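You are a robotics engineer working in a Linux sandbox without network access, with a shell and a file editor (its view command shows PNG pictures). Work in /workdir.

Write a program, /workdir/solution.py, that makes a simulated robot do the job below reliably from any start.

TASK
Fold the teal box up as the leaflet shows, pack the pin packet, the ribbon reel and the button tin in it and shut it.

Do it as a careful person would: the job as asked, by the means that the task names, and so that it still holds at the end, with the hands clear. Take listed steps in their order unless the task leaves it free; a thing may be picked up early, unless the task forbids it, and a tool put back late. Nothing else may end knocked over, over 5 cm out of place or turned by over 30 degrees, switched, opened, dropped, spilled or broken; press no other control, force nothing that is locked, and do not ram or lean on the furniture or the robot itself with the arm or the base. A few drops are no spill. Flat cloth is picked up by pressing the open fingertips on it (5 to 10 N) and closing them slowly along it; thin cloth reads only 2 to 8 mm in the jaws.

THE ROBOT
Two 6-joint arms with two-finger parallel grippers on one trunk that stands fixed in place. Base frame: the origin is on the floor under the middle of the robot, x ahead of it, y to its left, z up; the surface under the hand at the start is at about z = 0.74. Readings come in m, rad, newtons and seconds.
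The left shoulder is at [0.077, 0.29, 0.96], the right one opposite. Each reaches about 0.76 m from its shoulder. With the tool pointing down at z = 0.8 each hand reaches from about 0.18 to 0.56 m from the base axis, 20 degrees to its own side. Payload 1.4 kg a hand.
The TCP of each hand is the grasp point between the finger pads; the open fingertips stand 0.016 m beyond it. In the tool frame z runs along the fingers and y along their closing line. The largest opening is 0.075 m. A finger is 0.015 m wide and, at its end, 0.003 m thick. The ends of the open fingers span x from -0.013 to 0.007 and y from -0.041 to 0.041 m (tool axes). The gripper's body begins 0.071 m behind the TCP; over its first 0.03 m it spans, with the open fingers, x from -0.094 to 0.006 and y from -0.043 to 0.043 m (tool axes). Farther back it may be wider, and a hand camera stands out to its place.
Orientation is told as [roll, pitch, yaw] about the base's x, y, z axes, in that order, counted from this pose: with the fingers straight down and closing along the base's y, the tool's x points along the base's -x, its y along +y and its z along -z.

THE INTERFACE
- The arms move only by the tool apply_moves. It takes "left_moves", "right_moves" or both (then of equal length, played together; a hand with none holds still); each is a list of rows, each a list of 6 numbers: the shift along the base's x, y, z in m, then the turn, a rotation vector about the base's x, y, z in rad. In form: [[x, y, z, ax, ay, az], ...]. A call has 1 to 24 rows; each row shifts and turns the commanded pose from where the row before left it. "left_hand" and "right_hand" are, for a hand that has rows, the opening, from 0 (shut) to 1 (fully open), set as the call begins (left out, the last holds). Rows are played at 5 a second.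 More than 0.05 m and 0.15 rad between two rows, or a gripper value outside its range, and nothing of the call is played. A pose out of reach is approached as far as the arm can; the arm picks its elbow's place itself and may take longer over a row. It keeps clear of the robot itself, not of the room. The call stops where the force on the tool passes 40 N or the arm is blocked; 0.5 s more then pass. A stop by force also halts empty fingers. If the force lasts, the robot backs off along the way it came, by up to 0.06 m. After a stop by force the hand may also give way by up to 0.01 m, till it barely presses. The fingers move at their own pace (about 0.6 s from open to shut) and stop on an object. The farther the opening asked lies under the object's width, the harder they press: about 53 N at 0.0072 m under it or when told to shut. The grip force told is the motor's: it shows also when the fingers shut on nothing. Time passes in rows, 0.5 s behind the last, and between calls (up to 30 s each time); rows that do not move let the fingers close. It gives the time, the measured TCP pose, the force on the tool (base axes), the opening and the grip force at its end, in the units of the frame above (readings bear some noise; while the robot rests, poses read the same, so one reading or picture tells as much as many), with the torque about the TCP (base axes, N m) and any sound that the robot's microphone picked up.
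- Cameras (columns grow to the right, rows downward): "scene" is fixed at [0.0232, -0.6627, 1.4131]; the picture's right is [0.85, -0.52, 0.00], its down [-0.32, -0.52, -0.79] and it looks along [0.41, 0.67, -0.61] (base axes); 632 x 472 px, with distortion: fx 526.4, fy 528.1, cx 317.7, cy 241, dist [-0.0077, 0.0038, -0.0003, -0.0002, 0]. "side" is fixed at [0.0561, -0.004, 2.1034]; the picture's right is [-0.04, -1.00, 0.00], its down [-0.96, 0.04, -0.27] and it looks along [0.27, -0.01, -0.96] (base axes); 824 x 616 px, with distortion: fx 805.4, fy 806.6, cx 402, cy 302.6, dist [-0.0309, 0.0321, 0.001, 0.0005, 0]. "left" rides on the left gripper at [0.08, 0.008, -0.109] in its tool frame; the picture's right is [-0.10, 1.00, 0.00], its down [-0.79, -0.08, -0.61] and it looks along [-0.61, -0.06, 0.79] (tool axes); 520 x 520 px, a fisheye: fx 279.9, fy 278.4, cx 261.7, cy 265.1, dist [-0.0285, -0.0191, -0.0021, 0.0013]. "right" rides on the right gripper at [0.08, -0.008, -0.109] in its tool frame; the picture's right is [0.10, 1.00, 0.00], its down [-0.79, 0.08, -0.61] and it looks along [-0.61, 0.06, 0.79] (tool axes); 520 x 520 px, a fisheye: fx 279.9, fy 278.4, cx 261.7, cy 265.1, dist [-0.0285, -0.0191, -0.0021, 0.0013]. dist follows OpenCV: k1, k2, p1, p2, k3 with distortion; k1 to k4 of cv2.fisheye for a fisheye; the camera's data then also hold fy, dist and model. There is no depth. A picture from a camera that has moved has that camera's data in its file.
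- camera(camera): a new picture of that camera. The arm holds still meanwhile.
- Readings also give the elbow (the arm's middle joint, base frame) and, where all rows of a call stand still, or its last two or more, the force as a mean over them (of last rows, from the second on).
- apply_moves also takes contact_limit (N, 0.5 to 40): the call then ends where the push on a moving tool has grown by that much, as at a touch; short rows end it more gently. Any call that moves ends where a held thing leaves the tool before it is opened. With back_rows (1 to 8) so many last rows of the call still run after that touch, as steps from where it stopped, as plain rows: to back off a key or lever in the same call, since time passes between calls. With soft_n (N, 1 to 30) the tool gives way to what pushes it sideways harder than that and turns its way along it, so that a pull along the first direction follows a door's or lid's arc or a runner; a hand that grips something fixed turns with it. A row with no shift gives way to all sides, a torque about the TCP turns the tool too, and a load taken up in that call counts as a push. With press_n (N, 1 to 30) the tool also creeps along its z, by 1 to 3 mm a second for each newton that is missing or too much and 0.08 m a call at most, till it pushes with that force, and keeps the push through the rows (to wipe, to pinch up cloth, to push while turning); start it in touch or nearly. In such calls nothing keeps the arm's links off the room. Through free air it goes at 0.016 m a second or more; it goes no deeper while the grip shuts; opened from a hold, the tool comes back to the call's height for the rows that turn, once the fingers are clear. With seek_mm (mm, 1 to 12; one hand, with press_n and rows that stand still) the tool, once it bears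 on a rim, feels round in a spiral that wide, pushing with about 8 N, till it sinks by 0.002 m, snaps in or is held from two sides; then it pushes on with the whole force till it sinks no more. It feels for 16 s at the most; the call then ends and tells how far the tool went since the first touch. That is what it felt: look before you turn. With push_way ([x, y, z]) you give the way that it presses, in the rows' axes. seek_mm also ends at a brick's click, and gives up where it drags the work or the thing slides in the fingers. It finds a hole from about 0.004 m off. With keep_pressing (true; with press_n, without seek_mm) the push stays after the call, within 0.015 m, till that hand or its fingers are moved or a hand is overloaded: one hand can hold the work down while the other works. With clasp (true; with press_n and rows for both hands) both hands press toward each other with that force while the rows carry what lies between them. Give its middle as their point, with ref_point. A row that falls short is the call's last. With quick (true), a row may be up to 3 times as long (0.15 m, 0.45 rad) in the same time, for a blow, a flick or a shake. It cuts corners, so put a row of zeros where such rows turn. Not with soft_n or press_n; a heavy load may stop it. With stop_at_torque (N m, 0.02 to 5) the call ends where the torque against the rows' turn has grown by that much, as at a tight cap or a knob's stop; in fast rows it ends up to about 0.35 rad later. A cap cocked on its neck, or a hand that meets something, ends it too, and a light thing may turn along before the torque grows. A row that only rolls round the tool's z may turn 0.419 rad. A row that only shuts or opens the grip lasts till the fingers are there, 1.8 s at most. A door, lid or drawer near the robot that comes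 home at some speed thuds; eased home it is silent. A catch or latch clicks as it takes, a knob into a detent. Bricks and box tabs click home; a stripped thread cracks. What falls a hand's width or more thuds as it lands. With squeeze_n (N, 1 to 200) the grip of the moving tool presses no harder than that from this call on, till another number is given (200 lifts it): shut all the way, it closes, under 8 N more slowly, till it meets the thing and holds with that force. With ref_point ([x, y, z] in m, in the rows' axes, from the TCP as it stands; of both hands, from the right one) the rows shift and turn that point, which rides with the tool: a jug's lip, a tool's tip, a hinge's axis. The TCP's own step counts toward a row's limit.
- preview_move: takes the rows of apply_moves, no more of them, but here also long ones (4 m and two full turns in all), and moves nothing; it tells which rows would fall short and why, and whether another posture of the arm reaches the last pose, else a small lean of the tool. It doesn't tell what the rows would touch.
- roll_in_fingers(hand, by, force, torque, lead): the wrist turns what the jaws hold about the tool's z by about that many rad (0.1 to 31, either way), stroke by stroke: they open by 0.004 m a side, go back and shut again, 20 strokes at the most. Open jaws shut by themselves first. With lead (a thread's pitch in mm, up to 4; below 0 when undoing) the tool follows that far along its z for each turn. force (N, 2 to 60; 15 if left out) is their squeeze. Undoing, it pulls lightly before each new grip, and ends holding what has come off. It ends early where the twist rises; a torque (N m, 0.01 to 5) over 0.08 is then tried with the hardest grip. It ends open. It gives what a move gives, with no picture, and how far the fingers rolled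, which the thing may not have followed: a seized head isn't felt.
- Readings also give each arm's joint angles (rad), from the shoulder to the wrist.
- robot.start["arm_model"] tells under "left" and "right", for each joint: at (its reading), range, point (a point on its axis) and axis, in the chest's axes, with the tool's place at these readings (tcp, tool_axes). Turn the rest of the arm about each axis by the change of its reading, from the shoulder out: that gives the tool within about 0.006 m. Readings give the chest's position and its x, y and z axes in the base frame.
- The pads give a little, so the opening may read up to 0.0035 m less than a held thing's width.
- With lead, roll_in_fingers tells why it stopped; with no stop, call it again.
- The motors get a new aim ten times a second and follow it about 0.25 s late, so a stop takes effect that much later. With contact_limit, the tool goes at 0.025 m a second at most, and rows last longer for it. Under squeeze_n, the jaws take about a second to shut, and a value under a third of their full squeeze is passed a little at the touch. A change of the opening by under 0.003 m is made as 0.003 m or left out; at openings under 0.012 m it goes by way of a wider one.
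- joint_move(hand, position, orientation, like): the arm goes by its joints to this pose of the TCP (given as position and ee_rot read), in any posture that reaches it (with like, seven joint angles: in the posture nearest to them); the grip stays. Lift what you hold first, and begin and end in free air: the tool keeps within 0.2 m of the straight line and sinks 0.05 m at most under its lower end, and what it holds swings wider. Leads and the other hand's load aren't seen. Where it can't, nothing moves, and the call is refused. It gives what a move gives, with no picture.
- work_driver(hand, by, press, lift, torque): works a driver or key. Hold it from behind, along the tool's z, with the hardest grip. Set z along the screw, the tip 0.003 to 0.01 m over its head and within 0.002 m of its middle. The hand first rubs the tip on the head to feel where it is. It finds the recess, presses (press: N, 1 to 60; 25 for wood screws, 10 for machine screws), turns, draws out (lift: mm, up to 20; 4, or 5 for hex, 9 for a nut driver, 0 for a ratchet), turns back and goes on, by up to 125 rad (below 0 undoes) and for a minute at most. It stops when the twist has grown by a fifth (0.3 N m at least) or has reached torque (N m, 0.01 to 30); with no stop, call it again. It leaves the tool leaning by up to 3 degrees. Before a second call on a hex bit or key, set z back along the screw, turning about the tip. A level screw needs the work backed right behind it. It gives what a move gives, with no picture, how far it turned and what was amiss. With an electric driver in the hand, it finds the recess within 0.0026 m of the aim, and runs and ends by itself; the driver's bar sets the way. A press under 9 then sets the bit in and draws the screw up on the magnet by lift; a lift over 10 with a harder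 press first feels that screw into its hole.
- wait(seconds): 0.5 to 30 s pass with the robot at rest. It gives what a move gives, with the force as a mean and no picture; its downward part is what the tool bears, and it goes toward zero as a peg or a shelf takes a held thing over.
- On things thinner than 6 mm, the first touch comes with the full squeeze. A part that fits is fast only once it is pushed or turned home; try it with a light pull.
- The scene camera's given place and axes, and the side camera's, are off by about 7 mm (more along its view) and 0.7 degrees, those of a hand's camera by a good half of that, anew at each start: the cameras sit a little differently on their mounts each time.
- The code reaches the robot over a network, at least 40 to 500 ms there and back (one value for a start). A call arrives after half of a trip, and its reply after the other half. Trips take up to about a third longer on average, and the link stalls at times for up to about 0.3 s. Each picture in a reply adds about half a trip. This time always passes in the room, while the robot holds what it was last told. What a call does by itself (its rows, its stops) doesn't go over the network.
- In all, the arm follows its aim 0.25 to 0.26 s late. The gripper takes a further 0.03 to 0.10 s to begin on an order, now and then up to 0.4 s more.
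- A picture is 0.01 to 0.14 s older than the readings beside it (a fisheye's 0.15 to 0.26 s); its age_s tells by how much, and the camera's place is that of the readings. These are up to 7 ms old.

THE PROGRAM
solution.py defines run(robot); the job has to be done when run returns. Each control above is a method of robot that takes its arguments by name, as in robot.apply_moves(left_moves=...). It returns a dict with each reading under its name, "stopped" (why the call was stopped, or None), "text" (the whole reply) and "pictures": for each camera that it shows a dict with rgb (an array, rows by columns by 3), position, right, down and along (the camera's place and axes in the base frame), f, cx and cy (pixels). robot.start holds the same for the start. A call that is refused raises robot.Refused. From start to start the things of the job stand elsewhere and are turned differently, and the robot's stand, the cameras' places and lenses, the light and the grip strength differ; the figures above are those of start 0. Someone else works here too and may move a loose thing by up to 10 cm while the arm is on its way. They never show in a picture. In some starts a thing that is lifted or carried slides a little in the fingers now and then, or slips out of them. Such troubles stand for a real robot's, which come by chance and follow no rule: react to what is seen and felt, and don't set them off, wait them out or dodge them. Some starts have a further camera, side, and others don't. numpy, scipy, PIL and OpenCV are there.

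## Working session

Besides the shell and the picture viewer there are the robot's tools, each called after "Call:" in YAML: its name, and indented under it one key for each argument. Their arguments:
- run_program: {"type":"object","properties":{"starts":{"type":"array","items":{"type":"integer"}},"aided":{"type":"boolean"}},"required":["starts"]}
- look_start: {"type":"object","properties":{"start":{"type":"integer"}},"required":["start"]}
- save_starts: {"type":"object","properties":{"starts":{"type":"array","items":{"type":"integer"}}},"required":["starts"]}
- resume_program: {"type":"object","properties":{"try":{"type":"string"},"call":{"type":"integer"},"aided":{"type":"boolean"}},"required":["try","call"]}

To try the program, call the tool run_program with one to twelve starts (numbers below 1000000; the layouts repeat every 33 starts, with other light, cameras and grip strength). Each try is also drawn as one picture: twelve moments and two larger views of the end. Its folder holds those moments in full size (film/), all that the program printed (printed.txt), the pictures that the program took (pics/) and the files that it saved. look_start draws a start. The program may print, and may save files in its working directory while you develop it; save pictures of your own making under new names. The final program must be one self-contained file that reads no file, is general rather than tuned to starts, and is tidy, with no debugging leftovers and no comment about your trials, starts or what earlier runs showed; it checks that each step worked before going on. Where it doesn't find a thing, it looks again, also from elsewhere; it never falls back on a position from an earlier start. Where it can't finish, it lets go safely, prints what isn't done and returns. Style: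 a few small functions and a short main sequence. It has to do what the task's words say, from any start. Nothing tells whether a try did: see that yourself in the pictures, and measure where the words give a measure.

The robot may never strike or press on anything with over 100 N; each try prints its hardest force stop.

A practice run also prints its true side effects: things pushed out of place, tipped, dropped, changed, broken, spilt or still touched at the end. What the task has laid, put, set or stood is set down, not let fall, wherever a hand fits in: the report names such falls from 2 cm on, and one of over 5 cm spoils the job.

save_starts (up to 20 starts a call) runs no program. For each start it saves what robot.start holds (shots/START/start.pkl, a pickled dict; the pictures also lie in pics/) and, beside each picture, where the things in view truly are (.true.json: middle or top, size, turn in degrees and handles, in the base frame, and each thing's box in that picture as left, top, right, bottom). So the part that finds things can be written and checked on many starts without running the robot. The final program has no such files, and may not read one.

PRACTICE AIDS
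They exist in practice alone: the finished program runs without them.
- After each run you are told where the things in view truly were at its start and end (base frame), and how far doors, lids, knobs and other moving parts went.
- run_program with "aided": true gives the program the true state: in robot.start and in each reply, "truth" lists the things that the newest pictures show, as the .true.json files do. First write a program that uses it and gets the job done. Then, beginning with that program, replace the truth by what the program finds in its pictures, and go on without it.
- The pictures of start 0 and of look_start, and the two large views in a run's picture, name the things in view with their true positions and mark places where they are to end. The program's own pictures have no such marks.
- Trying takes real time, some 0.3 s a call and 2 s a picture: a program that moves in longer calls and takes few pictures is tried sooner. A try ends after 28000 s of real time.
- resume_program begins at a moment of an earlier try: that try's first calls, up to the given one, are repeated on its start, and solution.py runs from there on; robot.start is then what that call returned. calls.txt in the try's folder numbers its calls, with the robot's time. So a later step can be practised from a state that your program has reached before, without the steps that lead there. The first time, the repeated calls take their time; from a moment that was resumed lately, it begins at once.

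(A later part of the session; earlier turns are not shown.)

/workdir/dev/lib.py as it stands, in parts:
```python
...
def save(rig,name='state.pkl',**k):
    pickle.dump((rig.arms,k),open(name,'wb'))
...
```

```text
truly, parts that move: teal box inner wall turns from 90 (shut) to 0 (open) degrees: 0 at the start, 0 to 111.1 on the way, 99.5 at the end; teal box wall top turns from 90 (shut) to 0 (open) degrees: -0 at the start, -0 to 91.7 on the way, 79.4 at the end; teal box front wall turns from 90 (shut) to 0 (open) degrees: -0 at the start, -0 to 90.9 on the way, 89.4 at the end; teal box right front ear turns from 90 (shut) to 0 (open) degrees: -0 at the start, -7.5 to 151.4 on the way, 89.5 at the end; teal box left front ear turns from 90 (shut) to 0 (open) degrees: -0 at the start, -48 to 156.3 on the way, 89.6 at the end; teal box right side turns from 90 (shut) to 0 (open) degrees: 0 at the start, 0 to 138 on the way, 89.7 at the end; teal box left side turns from 90 (shut) to 0 (open) degrees: 0 at the start, 0 to 151.8 on the way, 89.7 at the end; teal box back wall turns from 90 (shut) to 0 (open) degrees: -0 at the start, -3.1 to 90.6 on the way, 87.3 at the end

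start 272: the program ran to its end; ended at 1102 s after 606 calls; force stops 0; side effects: none; picture: runs/099_start272/film.png
truly, at the start (base frame, m): teal box middle [0.409, -0.145, 0.741], turned -89.0 degrees; pin packet middle [0.428, 0.155, 0.756], turned 138.0 degrees; teal box inside top [0.41, -0.145, 0.743], turned -89.0 degrees; ribbon reel middle [0.477, 0.212, 0.756], turned -45.0 degrees; button tin middle [0.538, 0.259, 0.756], turned 127.0 degrees; goods tray middle [0.481, 0.208, 0.745], turned 135.0 degrees; teal box left front ear middle [0.307, -0.043, 0.741], turned to -0.0 degrees (shut 90.0, open 0.0); teal box inner wall middle [0.261, -0.147, 0.741], turned to 0.0 degrees (shut 90.0, open 0.0); teal box wall top middle [0.286, -0.146, 0.741], turned to -0.0 degrees (shut 90.0, open 0.0); teal box front wall middle [0.31, -0.146, 0.741], turned to -0.0 degrees (shut 90.0, open 0.0); teal box left side middle [0.408, -0.042, 0.741], turned to 0.0 degrees (shut 90.0, open 0.0); teal box right front ear middle [0.31, -0.249, 0.741], turned to -0.0 degrees (shut 90.0, open 0.0); yellow t-shirt middle [0.541, 0.457, 0.772], its own corners (two of the hem, then the upper outer ends) [[0.537, 0.536, 0.741], [0.545, 0.464, 0.741], [0.443, 0.408, 0.741], [0.618, 0.512, 0.741]], the middle of its top edge [0.518, 0.373, 0.745], 20% lying open; teal box right side middle [0.41, -0.248, 0.741], turned to 0.0 degrees (shut 90.0, open 0.0); teal box left back ear middle [0.505, -0.041, 0.741], turned to 0.0 degrees (shut 90.0, open 0.0); teal box back wall middle [0.507, -0.144, 0.741], turned to -0.0 degrees (shut 90.0, open 0.0)
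truly, at the end (base frame, m): teal box middle [0.383, -0.177, 0.741], turned 178.0 degrees; pin packet middle [0.341, -0.182, 0.753], turned 88.0 degrees; teal box inside top [0.383, -0.179, 0.743], turned 178.0 degrees; ribbon reel middle [0.413, -0.221, 0.753], turned 157.0 degrees; button tin middle [0.413, -0.154, 0.753], turned -45.0 degrees; teal box right back ear middle [0.323, -0.249, 0.763], turned to 89.4 degrees (shut 90.0, open 0.0); teal box back wall middle [0.381, -0.255, 0.763], turned to 87.3 degrees (shut 90.0, open 0.0); teal box right lid wing middle [0.307, -0.18, 0.765], turned to 94.6 degrees (shut 90.0, open 0.0); teal box right side middle [0.301, -0.175, 0.763], turned to 89.7 degrees (shut 90.0, open 0.0); yellow t-shirt middle [0.541, 0.457, 0.772], its own corners (two of the hem, then the upper outer ends) [[0.537, 0.536, 0.741], [0.545, 0.464, 0.741], [0.443, 0.408, 0.741], [0.618, 0.512, 0.741]], the middle of its top edge [0.518, 0.373, 0.745], 20% lying open; teal box left back ear middle [0.438, -0.252, 0.763], turned to 89.4 degrees (shut 90.0, open 0.0); teal box lid middle [0.383, -0.184, 0.781], turned to 95.4 degrees (shut 90.0, open 0.0); goods tray middle [0.481, 0.208, 0.745], turned 135.0 degrees; teal box left lid wing middle [0.46, -0.185, 0.765], turned to 89.2 degrees (shut 90.0, open 0.0); teal box right front ear middle [0.33, -0.102, 0.763], turned to 89.5 degrees (shut 90.0, open 0.0); teal box left side middle [0.464, -0.18, 0.763], turned to 89.7 degrees (shut 90.0, open 0.0)
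truly, parts that move: teal box left front ear turns from 90 (shut) to 0 (open) degrees: -0 at the start, -22.5 to 155 on the way, 89.5 at the end; teal box inner wall turns from 90 (shut) to 0 (open) degrees: 0 at the start, -0.1 to 109.1 on the way, 99 at the end; teal box wall top turns from 90 (shut) to 0 (open) degrees: -0 at the start, -0 to 85.6 on the way, 79.9 at the end; teal box front wall turns from 90 (shut) to 0 (open) degrees: -0 at the start, -0.1 to 90.8 on the way, 89.4 at the end; teal box left side turns from 90 (shut) to 0 (open) degrees: 0 at the start, 0 to 144 on the way, 89.7 at the end; teal box right front ear turns from 90 (shut) to 0 (open) degrees: -0 at the start, -5.3 to 151.6 on the way, 89.5 at the end; teal box right side turns from 90 (shut) to 0 (open) degrees: 0 at the start, 0 to 136.9 on the way, 89.7 at the end; teal box left back ear turns from 90 (shut) to 0 (open) degrees: 0 at the start, -22.4 to 156 on the way, 89.4 at the end
trying again: a move was cut short: stopped in row 6 (left hand): the held thing left the tool; the commanded pose is now the measured one
trying again: the pin packet is not between the fingers
trying again: the pin packet has moved

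start 273: the program ran to its end; ended at 1408 s after 771 calls; force stops 0; side effects: none; picture: runs/099_start273/film.png
truly, at the start (base frame, m): teal box middle [0.437, -0.236, 0.741], turned -101.0 degrees; pin packet middle [0.522, 0.022, 0.756], turned -91.0 degrees; teal box inside top [0.439, -0.237, 0.743], turned -101.0 degrees; ribbon reel middle [0.447, 0.023, 0.756], turned 86.0 degrees; button tin middle [0.372, 0.038, 0.756], turned -102.0 degrees; teal box wall top middle [0.316, -0.214, 0.741], turned to -0.0 degrees (shut 90.0, open 0.0); teal box inner wall middle [0.292, -0.209, 0.741], turned to 0.0 degrees (shut 90.0, open 0.0); teal box front wall middle [0.34, -0.218, 0.741], turned to -0.0 degrees (shut 90.0, open 0.0); teal box right front ear middle [0.319, -0.319, 0.741], turned to -0.0 degrees (shut 90.0, open 0.0); teal box left front ear middle [0.357, -0.117, 0.741], turned to -0.0 degrees (shut 90.0, open 0.0); teal box right side middle [0.418, -0.338, 0.741], turned to 0.0 degrees (shut 90.0, open 0.0); teal box left side middle [0.456, -0.135, 0.741], turned to 0.0 degrees (shut 90.0, open 0.0); yellow t-shirt middle [0.591, 0.357, 0.772], its own corners (two of the hem, then the upper outer ends) [[0.587, 0.436, 0.741], [0.595, 0.364, 0.741], [0.493, 0.308, 0.741], [0.668, 0.412, 0.741]], the middle of its top edge [0.568, 0.273, 0.745], 20% lying open; teal box back wall middle [0.533, -0.255, 0.741], turned to -0.0 degrees (shut 90.0, open 0.0); teal box right back ear middle [0.514, -0.356, 0.741], turned to 0.0 degrees (shut 90.0, open 0.0); teal box left back ear middle [0.552, -0.153, 0.741], turned to 0.0 degrees (shut 90.0, open 0.0)
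truly, at the end (base frame, m): teal box middle [0.396, -0.16, 0.741], turned -179.0 degrees; pin packet middle [0.36, -0.169, 0.753], turned -88.0 degrees; teal box inside top [0.396, -0.161, 0.743], turned -179.0 degrees; ribbon reel middle [0.422, -0.203, 0.753], turned 51.0 degrees; button tin middle [0.424, -0.133, 0.753], turned 61.0 degrees; teal box right back ear middle [0.339, -0.234, 0.763], turned to 89.3 degrees (shut 90.0, open 0.0); teal box back wall middle [0.397, -0.237, 0.763], turned to 87.2 degrees (shut 90.0, open 0.0); teal box right lid wing middle [0.319, -0.166, 0.765], turned to 92.8 degrees (shut 90.0, open 0.0); teal box right side middle [0.314, -0.161, 0.763], turned to 89.7 degrees (shut 90.0, open 0.0); teal box left back ear middle [0.454, -0.232, 0.763], turned to 89.3 degrees (shut 90.0, open 0.0); teal box lid middle [0.396, -0.167, 0.781], turned to 95.4 degrees (shut 90.0, open 0.0); teal box left lid wing middle [0.473, -0.163, 0.765], turned to 89.1 degrees (shut 90.0, open 0.0); yellow t-shirt middle [0.591, 0.357, 0.772], its own corners (two of the hem, then the upper outer ends) [[0.587, 0.436, 0.741], [0.595, 0.364, 0.741], [0.493, 0.308, 0.741], [0.668, 0.412, 0.741]], the middle of its top edge [0.568, 0.273, 0.745], 20% lying open; teal box left side middle [0.477, -0.158, 0.763], turned to 89.7 degrees (shut 90.0, open 0.0); teal box right front ear middle [0.34, -0.087, 0.763], turned to 89.5 degrees (shut 90.0, open 0.0); teal box wall top middle [0.394, -0.086, 0.785], turned to 79.5 degrees (shut 90.0, open 0.0)
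truly, parts that move: teal box wall top turns from 90 (shut) to 0 (open) degrees: -0 at the start, -0 to 88.6 on the way, 79.5 at the end; teal box inner wall turns from 90 (shut) to 0 (open) degrees: 0 at the start, 0 to 113.3 on the way, 99.4 at the end; teal box front wall turns from 90 (shut) to 0 (open) degrees: -0 at the start, -0 to 90.7 on the way, 89.4 at the end; teal box right front ear turns from 90 (shut) to 0 (open) degrees: -0 at the start, -5.9 to 152.6 on the way, 89.5 at the end; teal box left front ear turns from 90 (shut) to 0 (open) degrees: -0 at the start, -28.7 to 155.5 on the way, 89.5 at the end; teal box right side turns from 90 (shut) to 0 (open) degrees: 0 at the start, 0 to 137.2 on the way, 89.7 at the end; teal box left side turns from 90 (shut) to 0 (open) degrees: 0 at the start, 0 to 148.5 on the way, 89.7 at the end; teal box back wall turns from 90 (shut) to 0 (open) degrees: -0 at the start, -0.8 to 90.6 on the way, 87.2 at the end
trying again: a move was cut short: stopped in row 4 (left hand): the arm was blocked (hand on something outside); the commanded pose is now the measured one
trying again: a move was cut short: stopped in row 3 (left hand): the arm was blocked (hand on something outside); the commanded pose is now the measured one
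trying again: a move was cut short: stopped in row 3 (left hand): the arm was blocked (hand on something outside); the commanded pose is now the measured one
trying again: the outer finger has missed the edge
trying again: a move was cut short: stopped in row 1 (left hand): the held thing left the tool; the commanded pose is now the measured one

start 274: the program ran to its end; ended at 1555 s after 744 calls; force stops 0; side effects: none; picture: runs/099_start274/film.png
truly, at the start (base frame, m): teal box middle [0.398, -0.086, 0.741], turned -161.0 degrees; pin packet middle [0.637, 0.274, 0.756], turned -4.0 degrees; teal box inside top [0.399, -0.087, 0.743], turned -161.0 degrees; ribbon reel middle [0.633, 0.199, 0.756], turned 173.0 degrees; button tin middle [0.615, 0.125, 0.756], turned -15.0 degrees; teal box right side middle [0.3, -0.119, 0.741], turned to 0.0 degrees (shut 90.0, open 0.0); teal box right front ear middle [0.268, -0.024, 0.741], turned to -0.0 degrees (shut 90.0, open 0.0); teal box right back ear middle [0.332, -0.211, 0.741], turned to 0.0 degrees (shut 90.0, open 0.0); teal box front wall middle [0.366, 0.007, 0.741], turned to -0.0 degrees (shut 90.0, open 0.0); teal box wall top middle [0.358, 0.031, 0.741], turned to -0.0 degrees (shut 90.0, open 0.0); teal box inner wall middle [0.35, 0.054, 0.741], turned to 0.0 degrees (shut 90.0, open 0.0); teal box back wall middle [0.43, -0.179, 0.741], turned to -0.0 degrees (shut 90.0, open 0.0); teal box right lid wing middle [0.372, -0.299, 0.741], turned to 0.0 degrees (shut 90.0, open 0.0); teal box left side middle [0.496, -0.052, 0.741], turned to 0.0 degrees (shut 90.0, open 0.0); teal box left front ear middle [0.463, 0.042, 0.741], turned to -0.0 degrees (shut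 90.0, open 0.0); teal box lid middle [0.46, -0.267, 0.741], turned to 0.0 degrees (shut 90.0, open 0.0)
truly, at the end (base frame, m): teal box middle [0.399, -0.17, 0.741], turned 179.0 degrees; pin packet middle [0.364, -0.173, 0.753], turned -91.0 degrees; teal box inside top [0.399, -0.172, 0.743], turned 179.0 degrees; ribbon reel middle [0.43, -0.211, 0.753], turned 43.0 degrees; button tin middle [0.428, -0.152, 0.753], turned -127.0 degrees; teal box right back ear middle [0.34, -0.242, 0.763], turned to 89.3 degrees (shut 90.0, open 0.0); teal box back wall middle [0.397, -0.248, 0.763], turned to 87.3 degrees (shut 90.0, open 0.0); teal box right lid wing middle [0.325, -0.173, 0.765], turned to 98.2 degrees (shut 90.0, open 0.0); teal box right side middle [0.318, -0.168, 0.763], turned to 89.7 degrees (shut 90.0, open 0.0); teal box left back ear middle [0.455, -0.245, 0.763], turned to 89.4 degrees (shut 90.0, open 0.0); teal box lid middle [0.399, -0.177, 0.781], turned to 95.4 degrees (shut 90.0, open 0.0); teal box left lid wing middle [0.476, -0.177, 0.765], turned to 89.6 degrees (shut 90.0, open 0.0); teal box right front ear middle [0.347, -0.095, 0.763], turned to 89.5 degrees (shut 90.0, open 0.0); teal box left side middle [0.481, -0.172, 0.763], turned to 89.7 degrees (shut 90.0, open 0.0); teal box wall top middle [0.401, -0.097, 0.785], turned to 82.6 degrees (shut 90.0, open 0.0); teal box lid flap middle [0.401, -0.105, 0.761], turned to 84.2 degrees (shut 90.0, open 0.0)
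truly, parts that move: teal box right side turns from 90 (shut) to 0 (open) degrees: 0 at the start, 0 to 137.8 on the way, 89.7 at the end; teal box right front ear turns from 90 (shut) to 0 (open) degrees: -0 at the start, -7.1 to 149.2 on the way, 89.5 at the end; teal box right back ear turns from 90 (shut) to 0 (open) degrees: 0 at the start, -7 to 148.6 on the way, 89.3 at the end; teal box front wall turns from 90 (shut) to 0 (open) degrees: -0 at the start, -0.1 to 91.3 on the way, 89.4 at the end; teal box wall top turns from 90 (shut) to 0 (open) degrees: -0 at the start, -0 to 83.4 on the way, 82.6 at the end; teal box inner wall turns from 90 (shut) to 0 (open) degrees: 0 at the start, 0 to 118.1 on the way, 96.4 at the end; teal box back wall turns from 90 (shut) to 0 (open) degrees: -0 at the start, -2 to 90.6 on the way, 87.3 at the end; teal box right lid wing turns from 90 (shut) to 0 (open) degrees: 0 at the start, 0 to 165 on the way, 98.2 at the end
trying again: the outer finger has missed the edge
trying again: the button tin is not between the fingers
trying again: the button tin has moved

start 275: the program ran to its end; ended at 1402 s after 653 calls; force stops 0; side effects: none; picture: runs/099_start275/film.png
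truly, at the start (base frame, m): teal box middle [0.444, -0.252, 0.741], turned 177.0 degrees; pin packet middle [0.524, 0.12, 0.756], turned -88.0 degrees; teal box inside top [0.444, -0.253, 0.743], turned 177.0 degrees; ribbon reel middle [0.449, 0.117, 0.756], turned 89.0 degrees; button tin middle [0.374, 0.128, 0.756], turned -99.0 degrees; teal box right front ear middle [0.347, -0.145, 0.741], turned to -0.0 degrees (shut 90.0, open 0.0); teal box right side middle [0.341, -0.245, 0.741], turned to 0.0 degrees (shut 90.0, open 0.0); goods tray middle [0.449, 0.122, 0.745], turned -91.0 degrees; teal box front wall middle [0.45, -0.153, 0.741], turned to -0.0 degrees (shut 90.0, open 0.0); teal box wall top middle [0.451, -0.129, 0.741], turned to -0.0 degrees (shut 90.0, open 0.0); teal box inner wall middle [0.453, -0.104, 0.741], turned to 0.0 degrees (shut 90.0, open 0.0); teal box right back ear middle [0.336, -0.343, 0.741], turned to 0.0 degrees (shut 90.0, open 0.0); teal box back wall middle [0.438, -0.35, 0.741], turned to -0.0 degrees (shut 90.0, open 0.0); teal box left front ear middle [0.553, -0.157, 0.741], turned to -0.0 degrees (shut 90.0, open 0.0); teal box left side middle [0.547, -0.258, 0.741], turned to 0.0 degrees (shut 90.0, open 0.0); teal box right lid wing middle [0.34, -0.44, 0.741], turned to 0.0 degrees (shut 90.0, open 0.0)
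truly, at the end (base frame, m): teal box middle [0.41, -0.151, 0.741], turned -179.0 degrees; pin packet middle [0.371, -0.155, 0.753], turned -88.0 degrees; teal box inside top [0.41, -0.153, 0.743], turned -179.0 degrees; ribbon reel middle [0.437, -0.19, 0.753], turned -54.0 degrees; button tin middle [0.437, -0.124, 0.753], turned 119.0 degrees; teal box right back ear middle [0.354, -0.226, 0.763], turned to 89.3 degrees (shut 90.0, open 0.0); teal box back wall middle [0.412, -0.229, 0.763], turned to 87.3 degrees (shut 90.0, open 0.0); teal box right lid wing middle [0.334, -0.158, 0.765], turned to 95.8 degrees (shut 90.0, open 0.0); teal box right side middle [0.328, -0.153, 0.763], turned to 89.7 degrees (shut 90.0, open 0.0); teal box left back ear middle [0.469, -0.223, 0.763], turned to 89.3 degrees (shut 90.0, open 0.0); teal box lid middle [0.41, -0.158, 0.781], turned to 95.4 degrees (shut 90.0, open 0.0); teal box left lid wing middle [0.487, -0.154, 0.765], turned to 88.6 degrees (shut 90.0, open 0.0); teal box left side middle [0.491, -0.149, 0.763], turned to 89.7 degrees (shut 90.0, open 0.0); yellow t-shirt middle [0.591, 0.357, 0.772], its own corners (two of the hem, then the upper outer ends) [[0.587, 0.436, 0.741], [0.595, 0.364, 0.741], [0.493, 0.308, 0.741], [0.668, 0.412, 0.741]], the middle of its top edge [0.568, 0.273, 0.745], 20% lying open; teal box wall top middle [0.408, -0.077, 0.785], turned to 79.4 degrees (shut 90.0, open 0.0); teal box lid flap middle [0.408, -0.086, 0.761], turned to 84.2 degrees (shut 90.0, open 0.0)
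truly, parts that move: teal box right front ear turns from 90 (shut) to 0 (open) degrees: -0 at the start, -12 to 149.4 on the way, 89.5 at the end; teal box right side turns from 90 (shut) to 0 (open) degrees: 0 at the start, 0 to 141.8 on the way, 89.7 at the end; teal box front wall turns from 90 (shut) to 0 (open) degrees: -0 at the start, -0.1 to 90.6 on the way, 89.4 at the end; teal box wall top turns from 90 (shut) to 0 (open) degrees: -0 at the start, -0 to 91.1 on the way, 79.4 at the end; teal box inner wall turns from 90 (shut) to 0 (open) degrees: 0 at the start, 0 to 109.3 on the way, 99.4 at the end; teal box right back ear turns from 90 (shut) to 0 (open) degrees: 0 at the start, -12 to 137 on the way, 89.3 at the end; teal box back wall turns from 90 (shut) to 0 (open) degrees: -0 at the start, -2.1 to 90.6 on the way, 87.3 at the end; teal box left front ear turns from 90 (shut) to 0 (open) degrees: -0 at the start, -28.4 to 155.8 on the way, 89.5 at the end
trying again: the outer finger has missed the edge
```

```bash
cd /workdir; python3 - <<'E'
from PIL import Image, ImageDraw
import glob
W,H=420,314
sheet=Image.new('RGB',(W*4,H*3))
for i,s in enumerate([255,256,257,258,262,264,270,271,272,273,274,275]):
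    f=sorted(glob.glob(f'runs/099_start{s}/film/11_*'))[0]
    im=Image.open(f).convert('RGB').resize((W,H)); ImageDraw.Draw(im).text((4,4),str(s),fill='red')
    sheet.paste(im,(i%4*W,i//4*H))
sheet.save('view/ends099.png')
E
grep -c "Not done" runs/099_start*/printed.txt | tr '\n' ' '; ls runs/099_start273/pics | grep png | sort -n | tr '\n' ' '; grep -n joint_move runs/099_start273/calls.txt; cmp solution.py runs/099_start273/solution.py && echo same
```

```text
runs/099_start255/printed.txt:0 runs/099_start256/printed.txt:0 runs/099_start257/printed.txt:0 runs/099_start258/printed.txt:0 runs/099_start262/printed.txt:0 runs/099_start264/printed.txt:0 runs/099_start270/printed.txt:0 runs/099_start271/printed.txt:0 runs/099_start272/printed.txt:0 runs/099_start273/printed.txt:0 runs/099_start274/printed.txt:0 runs/099_start275/printed.txt:0 000_left.png 000_right.png 000_scene.png 000_side.png 006_right.png 012_right.png 017_left.png 022_left.png 031_right.png 047_right.png 061_right.png 072_right.png 081_right.png 087_left.png 092_right.png 106_right.png 119_right.png 133_right.png 142_right.png 151_right.png 164_right.png 167_right.png 181_right.png 187_right.png 198_right.png 201_right.png 213_right.png 215_right.png 227_right.png 229_right.png 241_right.png 245_right.png 255_right.png 266_right.png 277_right.png 293_right.png 296_right.png 306_right.png 317_right.png 327_right.png 333_right.png 353_right.png 362_left.png 365_right.png 387_right.png 399_left.png 403_right.png 432_right.png 448_right.png 457_left.png 461_right.png 487_right.png 497_right.png 505_right.png 513_left.png 521_right.png 534_right.png 545_right.png 557_right.png 565_right.png 577_right.png 583_right.png 594_right.png 605_right.png 618_right.png 624_right.png 636_right.png 650_right.png 662_right.png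 665_right.png 675_right.png 683_left.png 687_right.png 693_right.png 705_left.png 715_left.png 719_left.png 730_left.png 737_left.png 749_right.png 757_right.png 763_right.png 767_right.png 780_right.png 788_right.png 798_left.png 803_right.png 806_right.png 829_right.png 308:308 600.9 s joint_move
313:313 607.0 s joint_move
341:341 650.7 s joint_move
346:346 656.8 s joint_move
399:399 741.1 s joint_move
402:402 745.1 s joint_move
657:657 1201.6 s joint_move
683:683 1245.4 s joint_move
same
```

View /workdir/view/ends099.png

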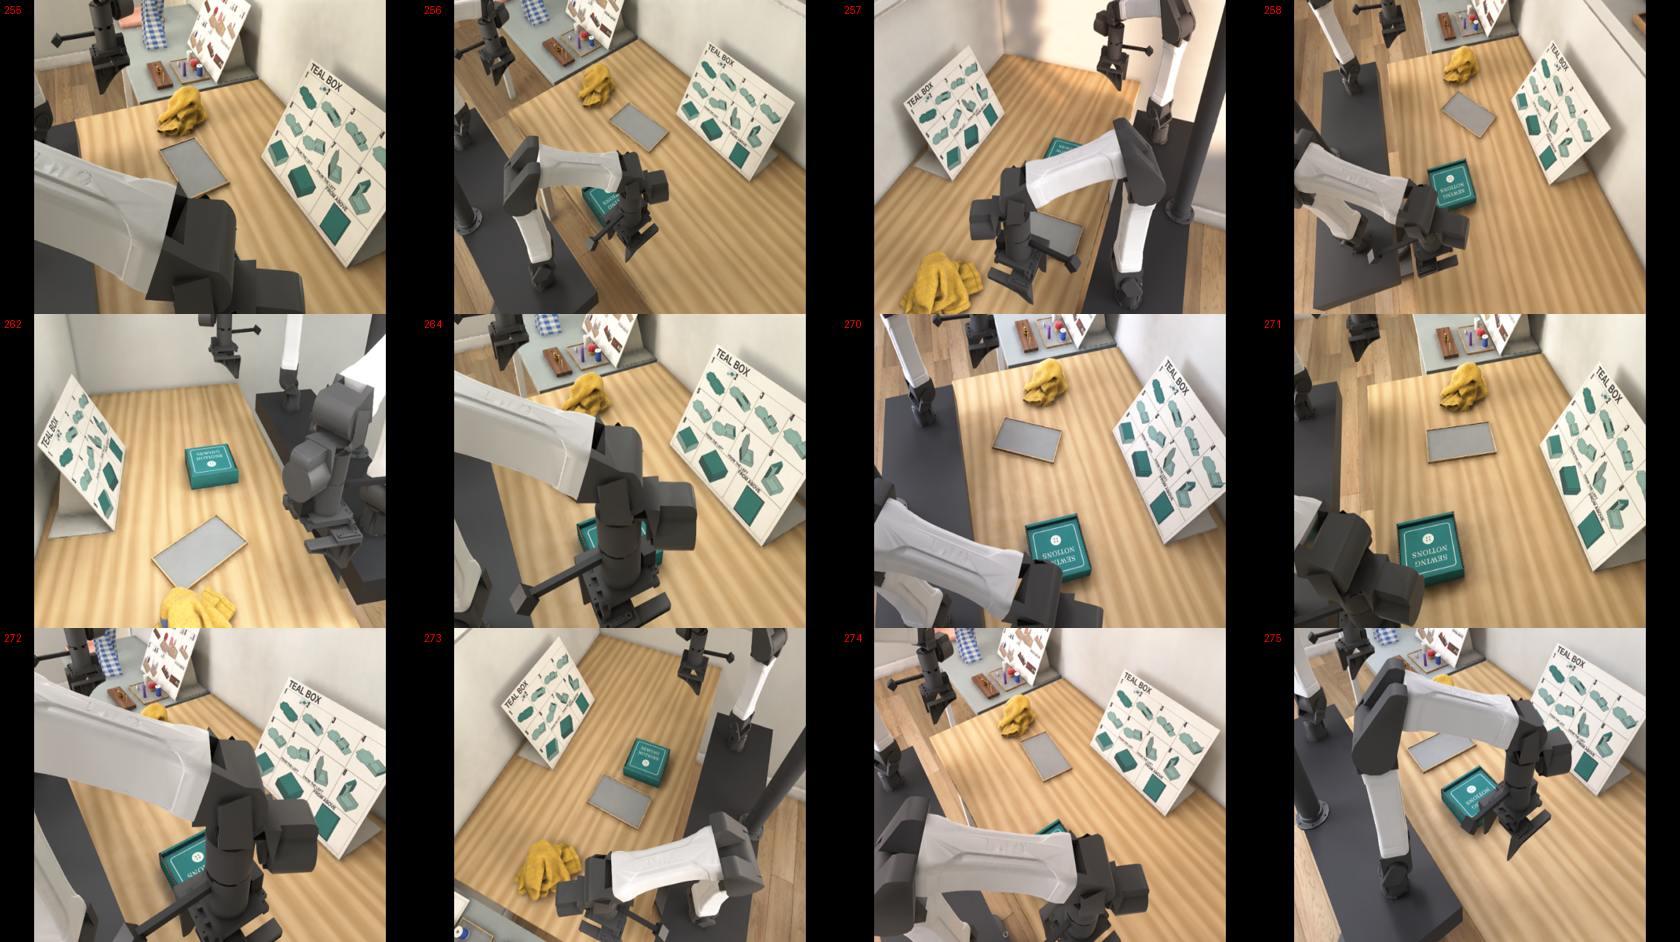

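View /workdir/runs/099_start273/film.png

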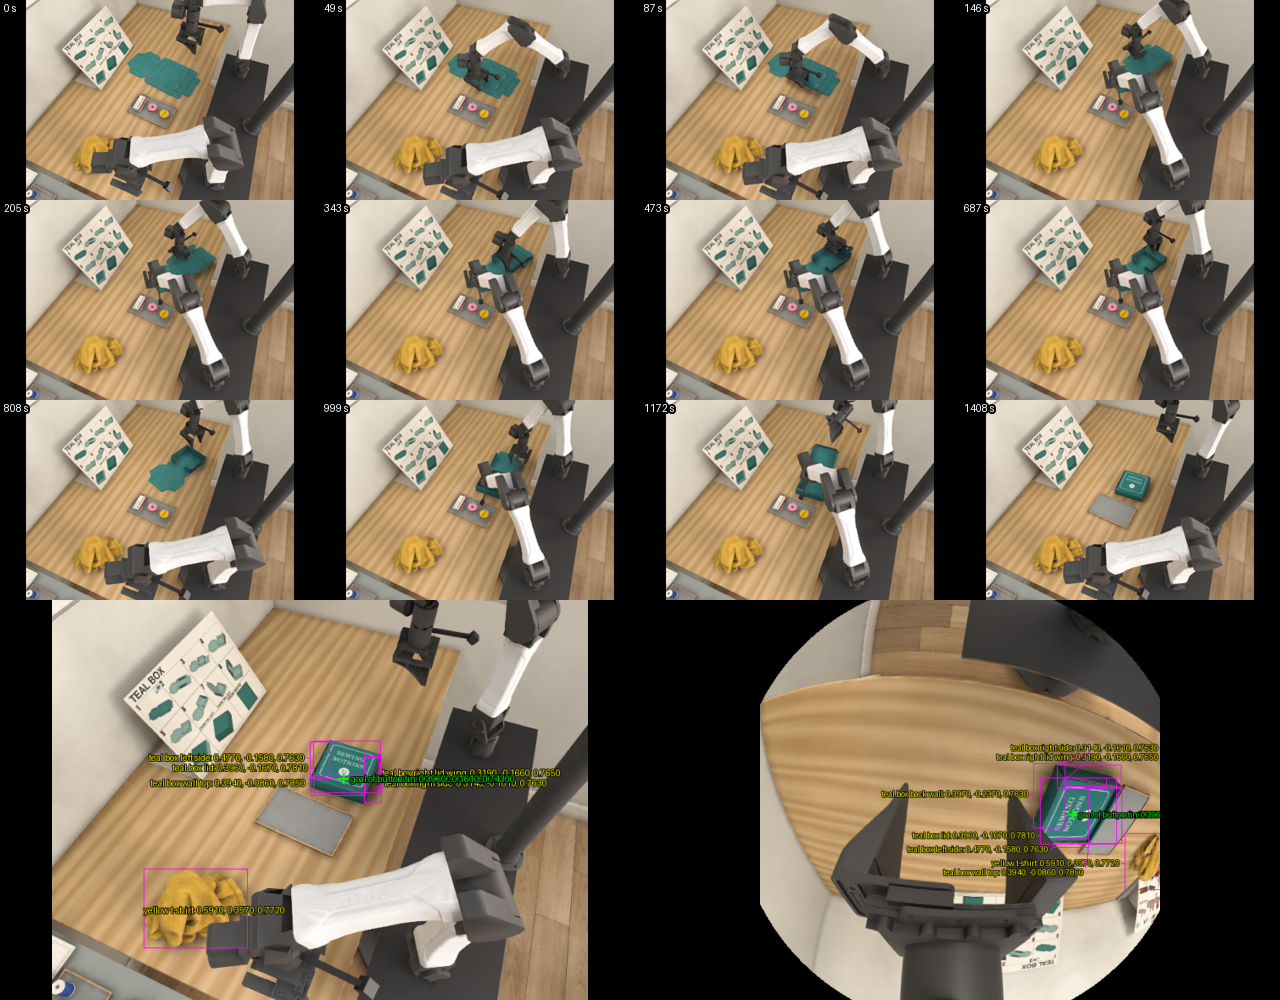

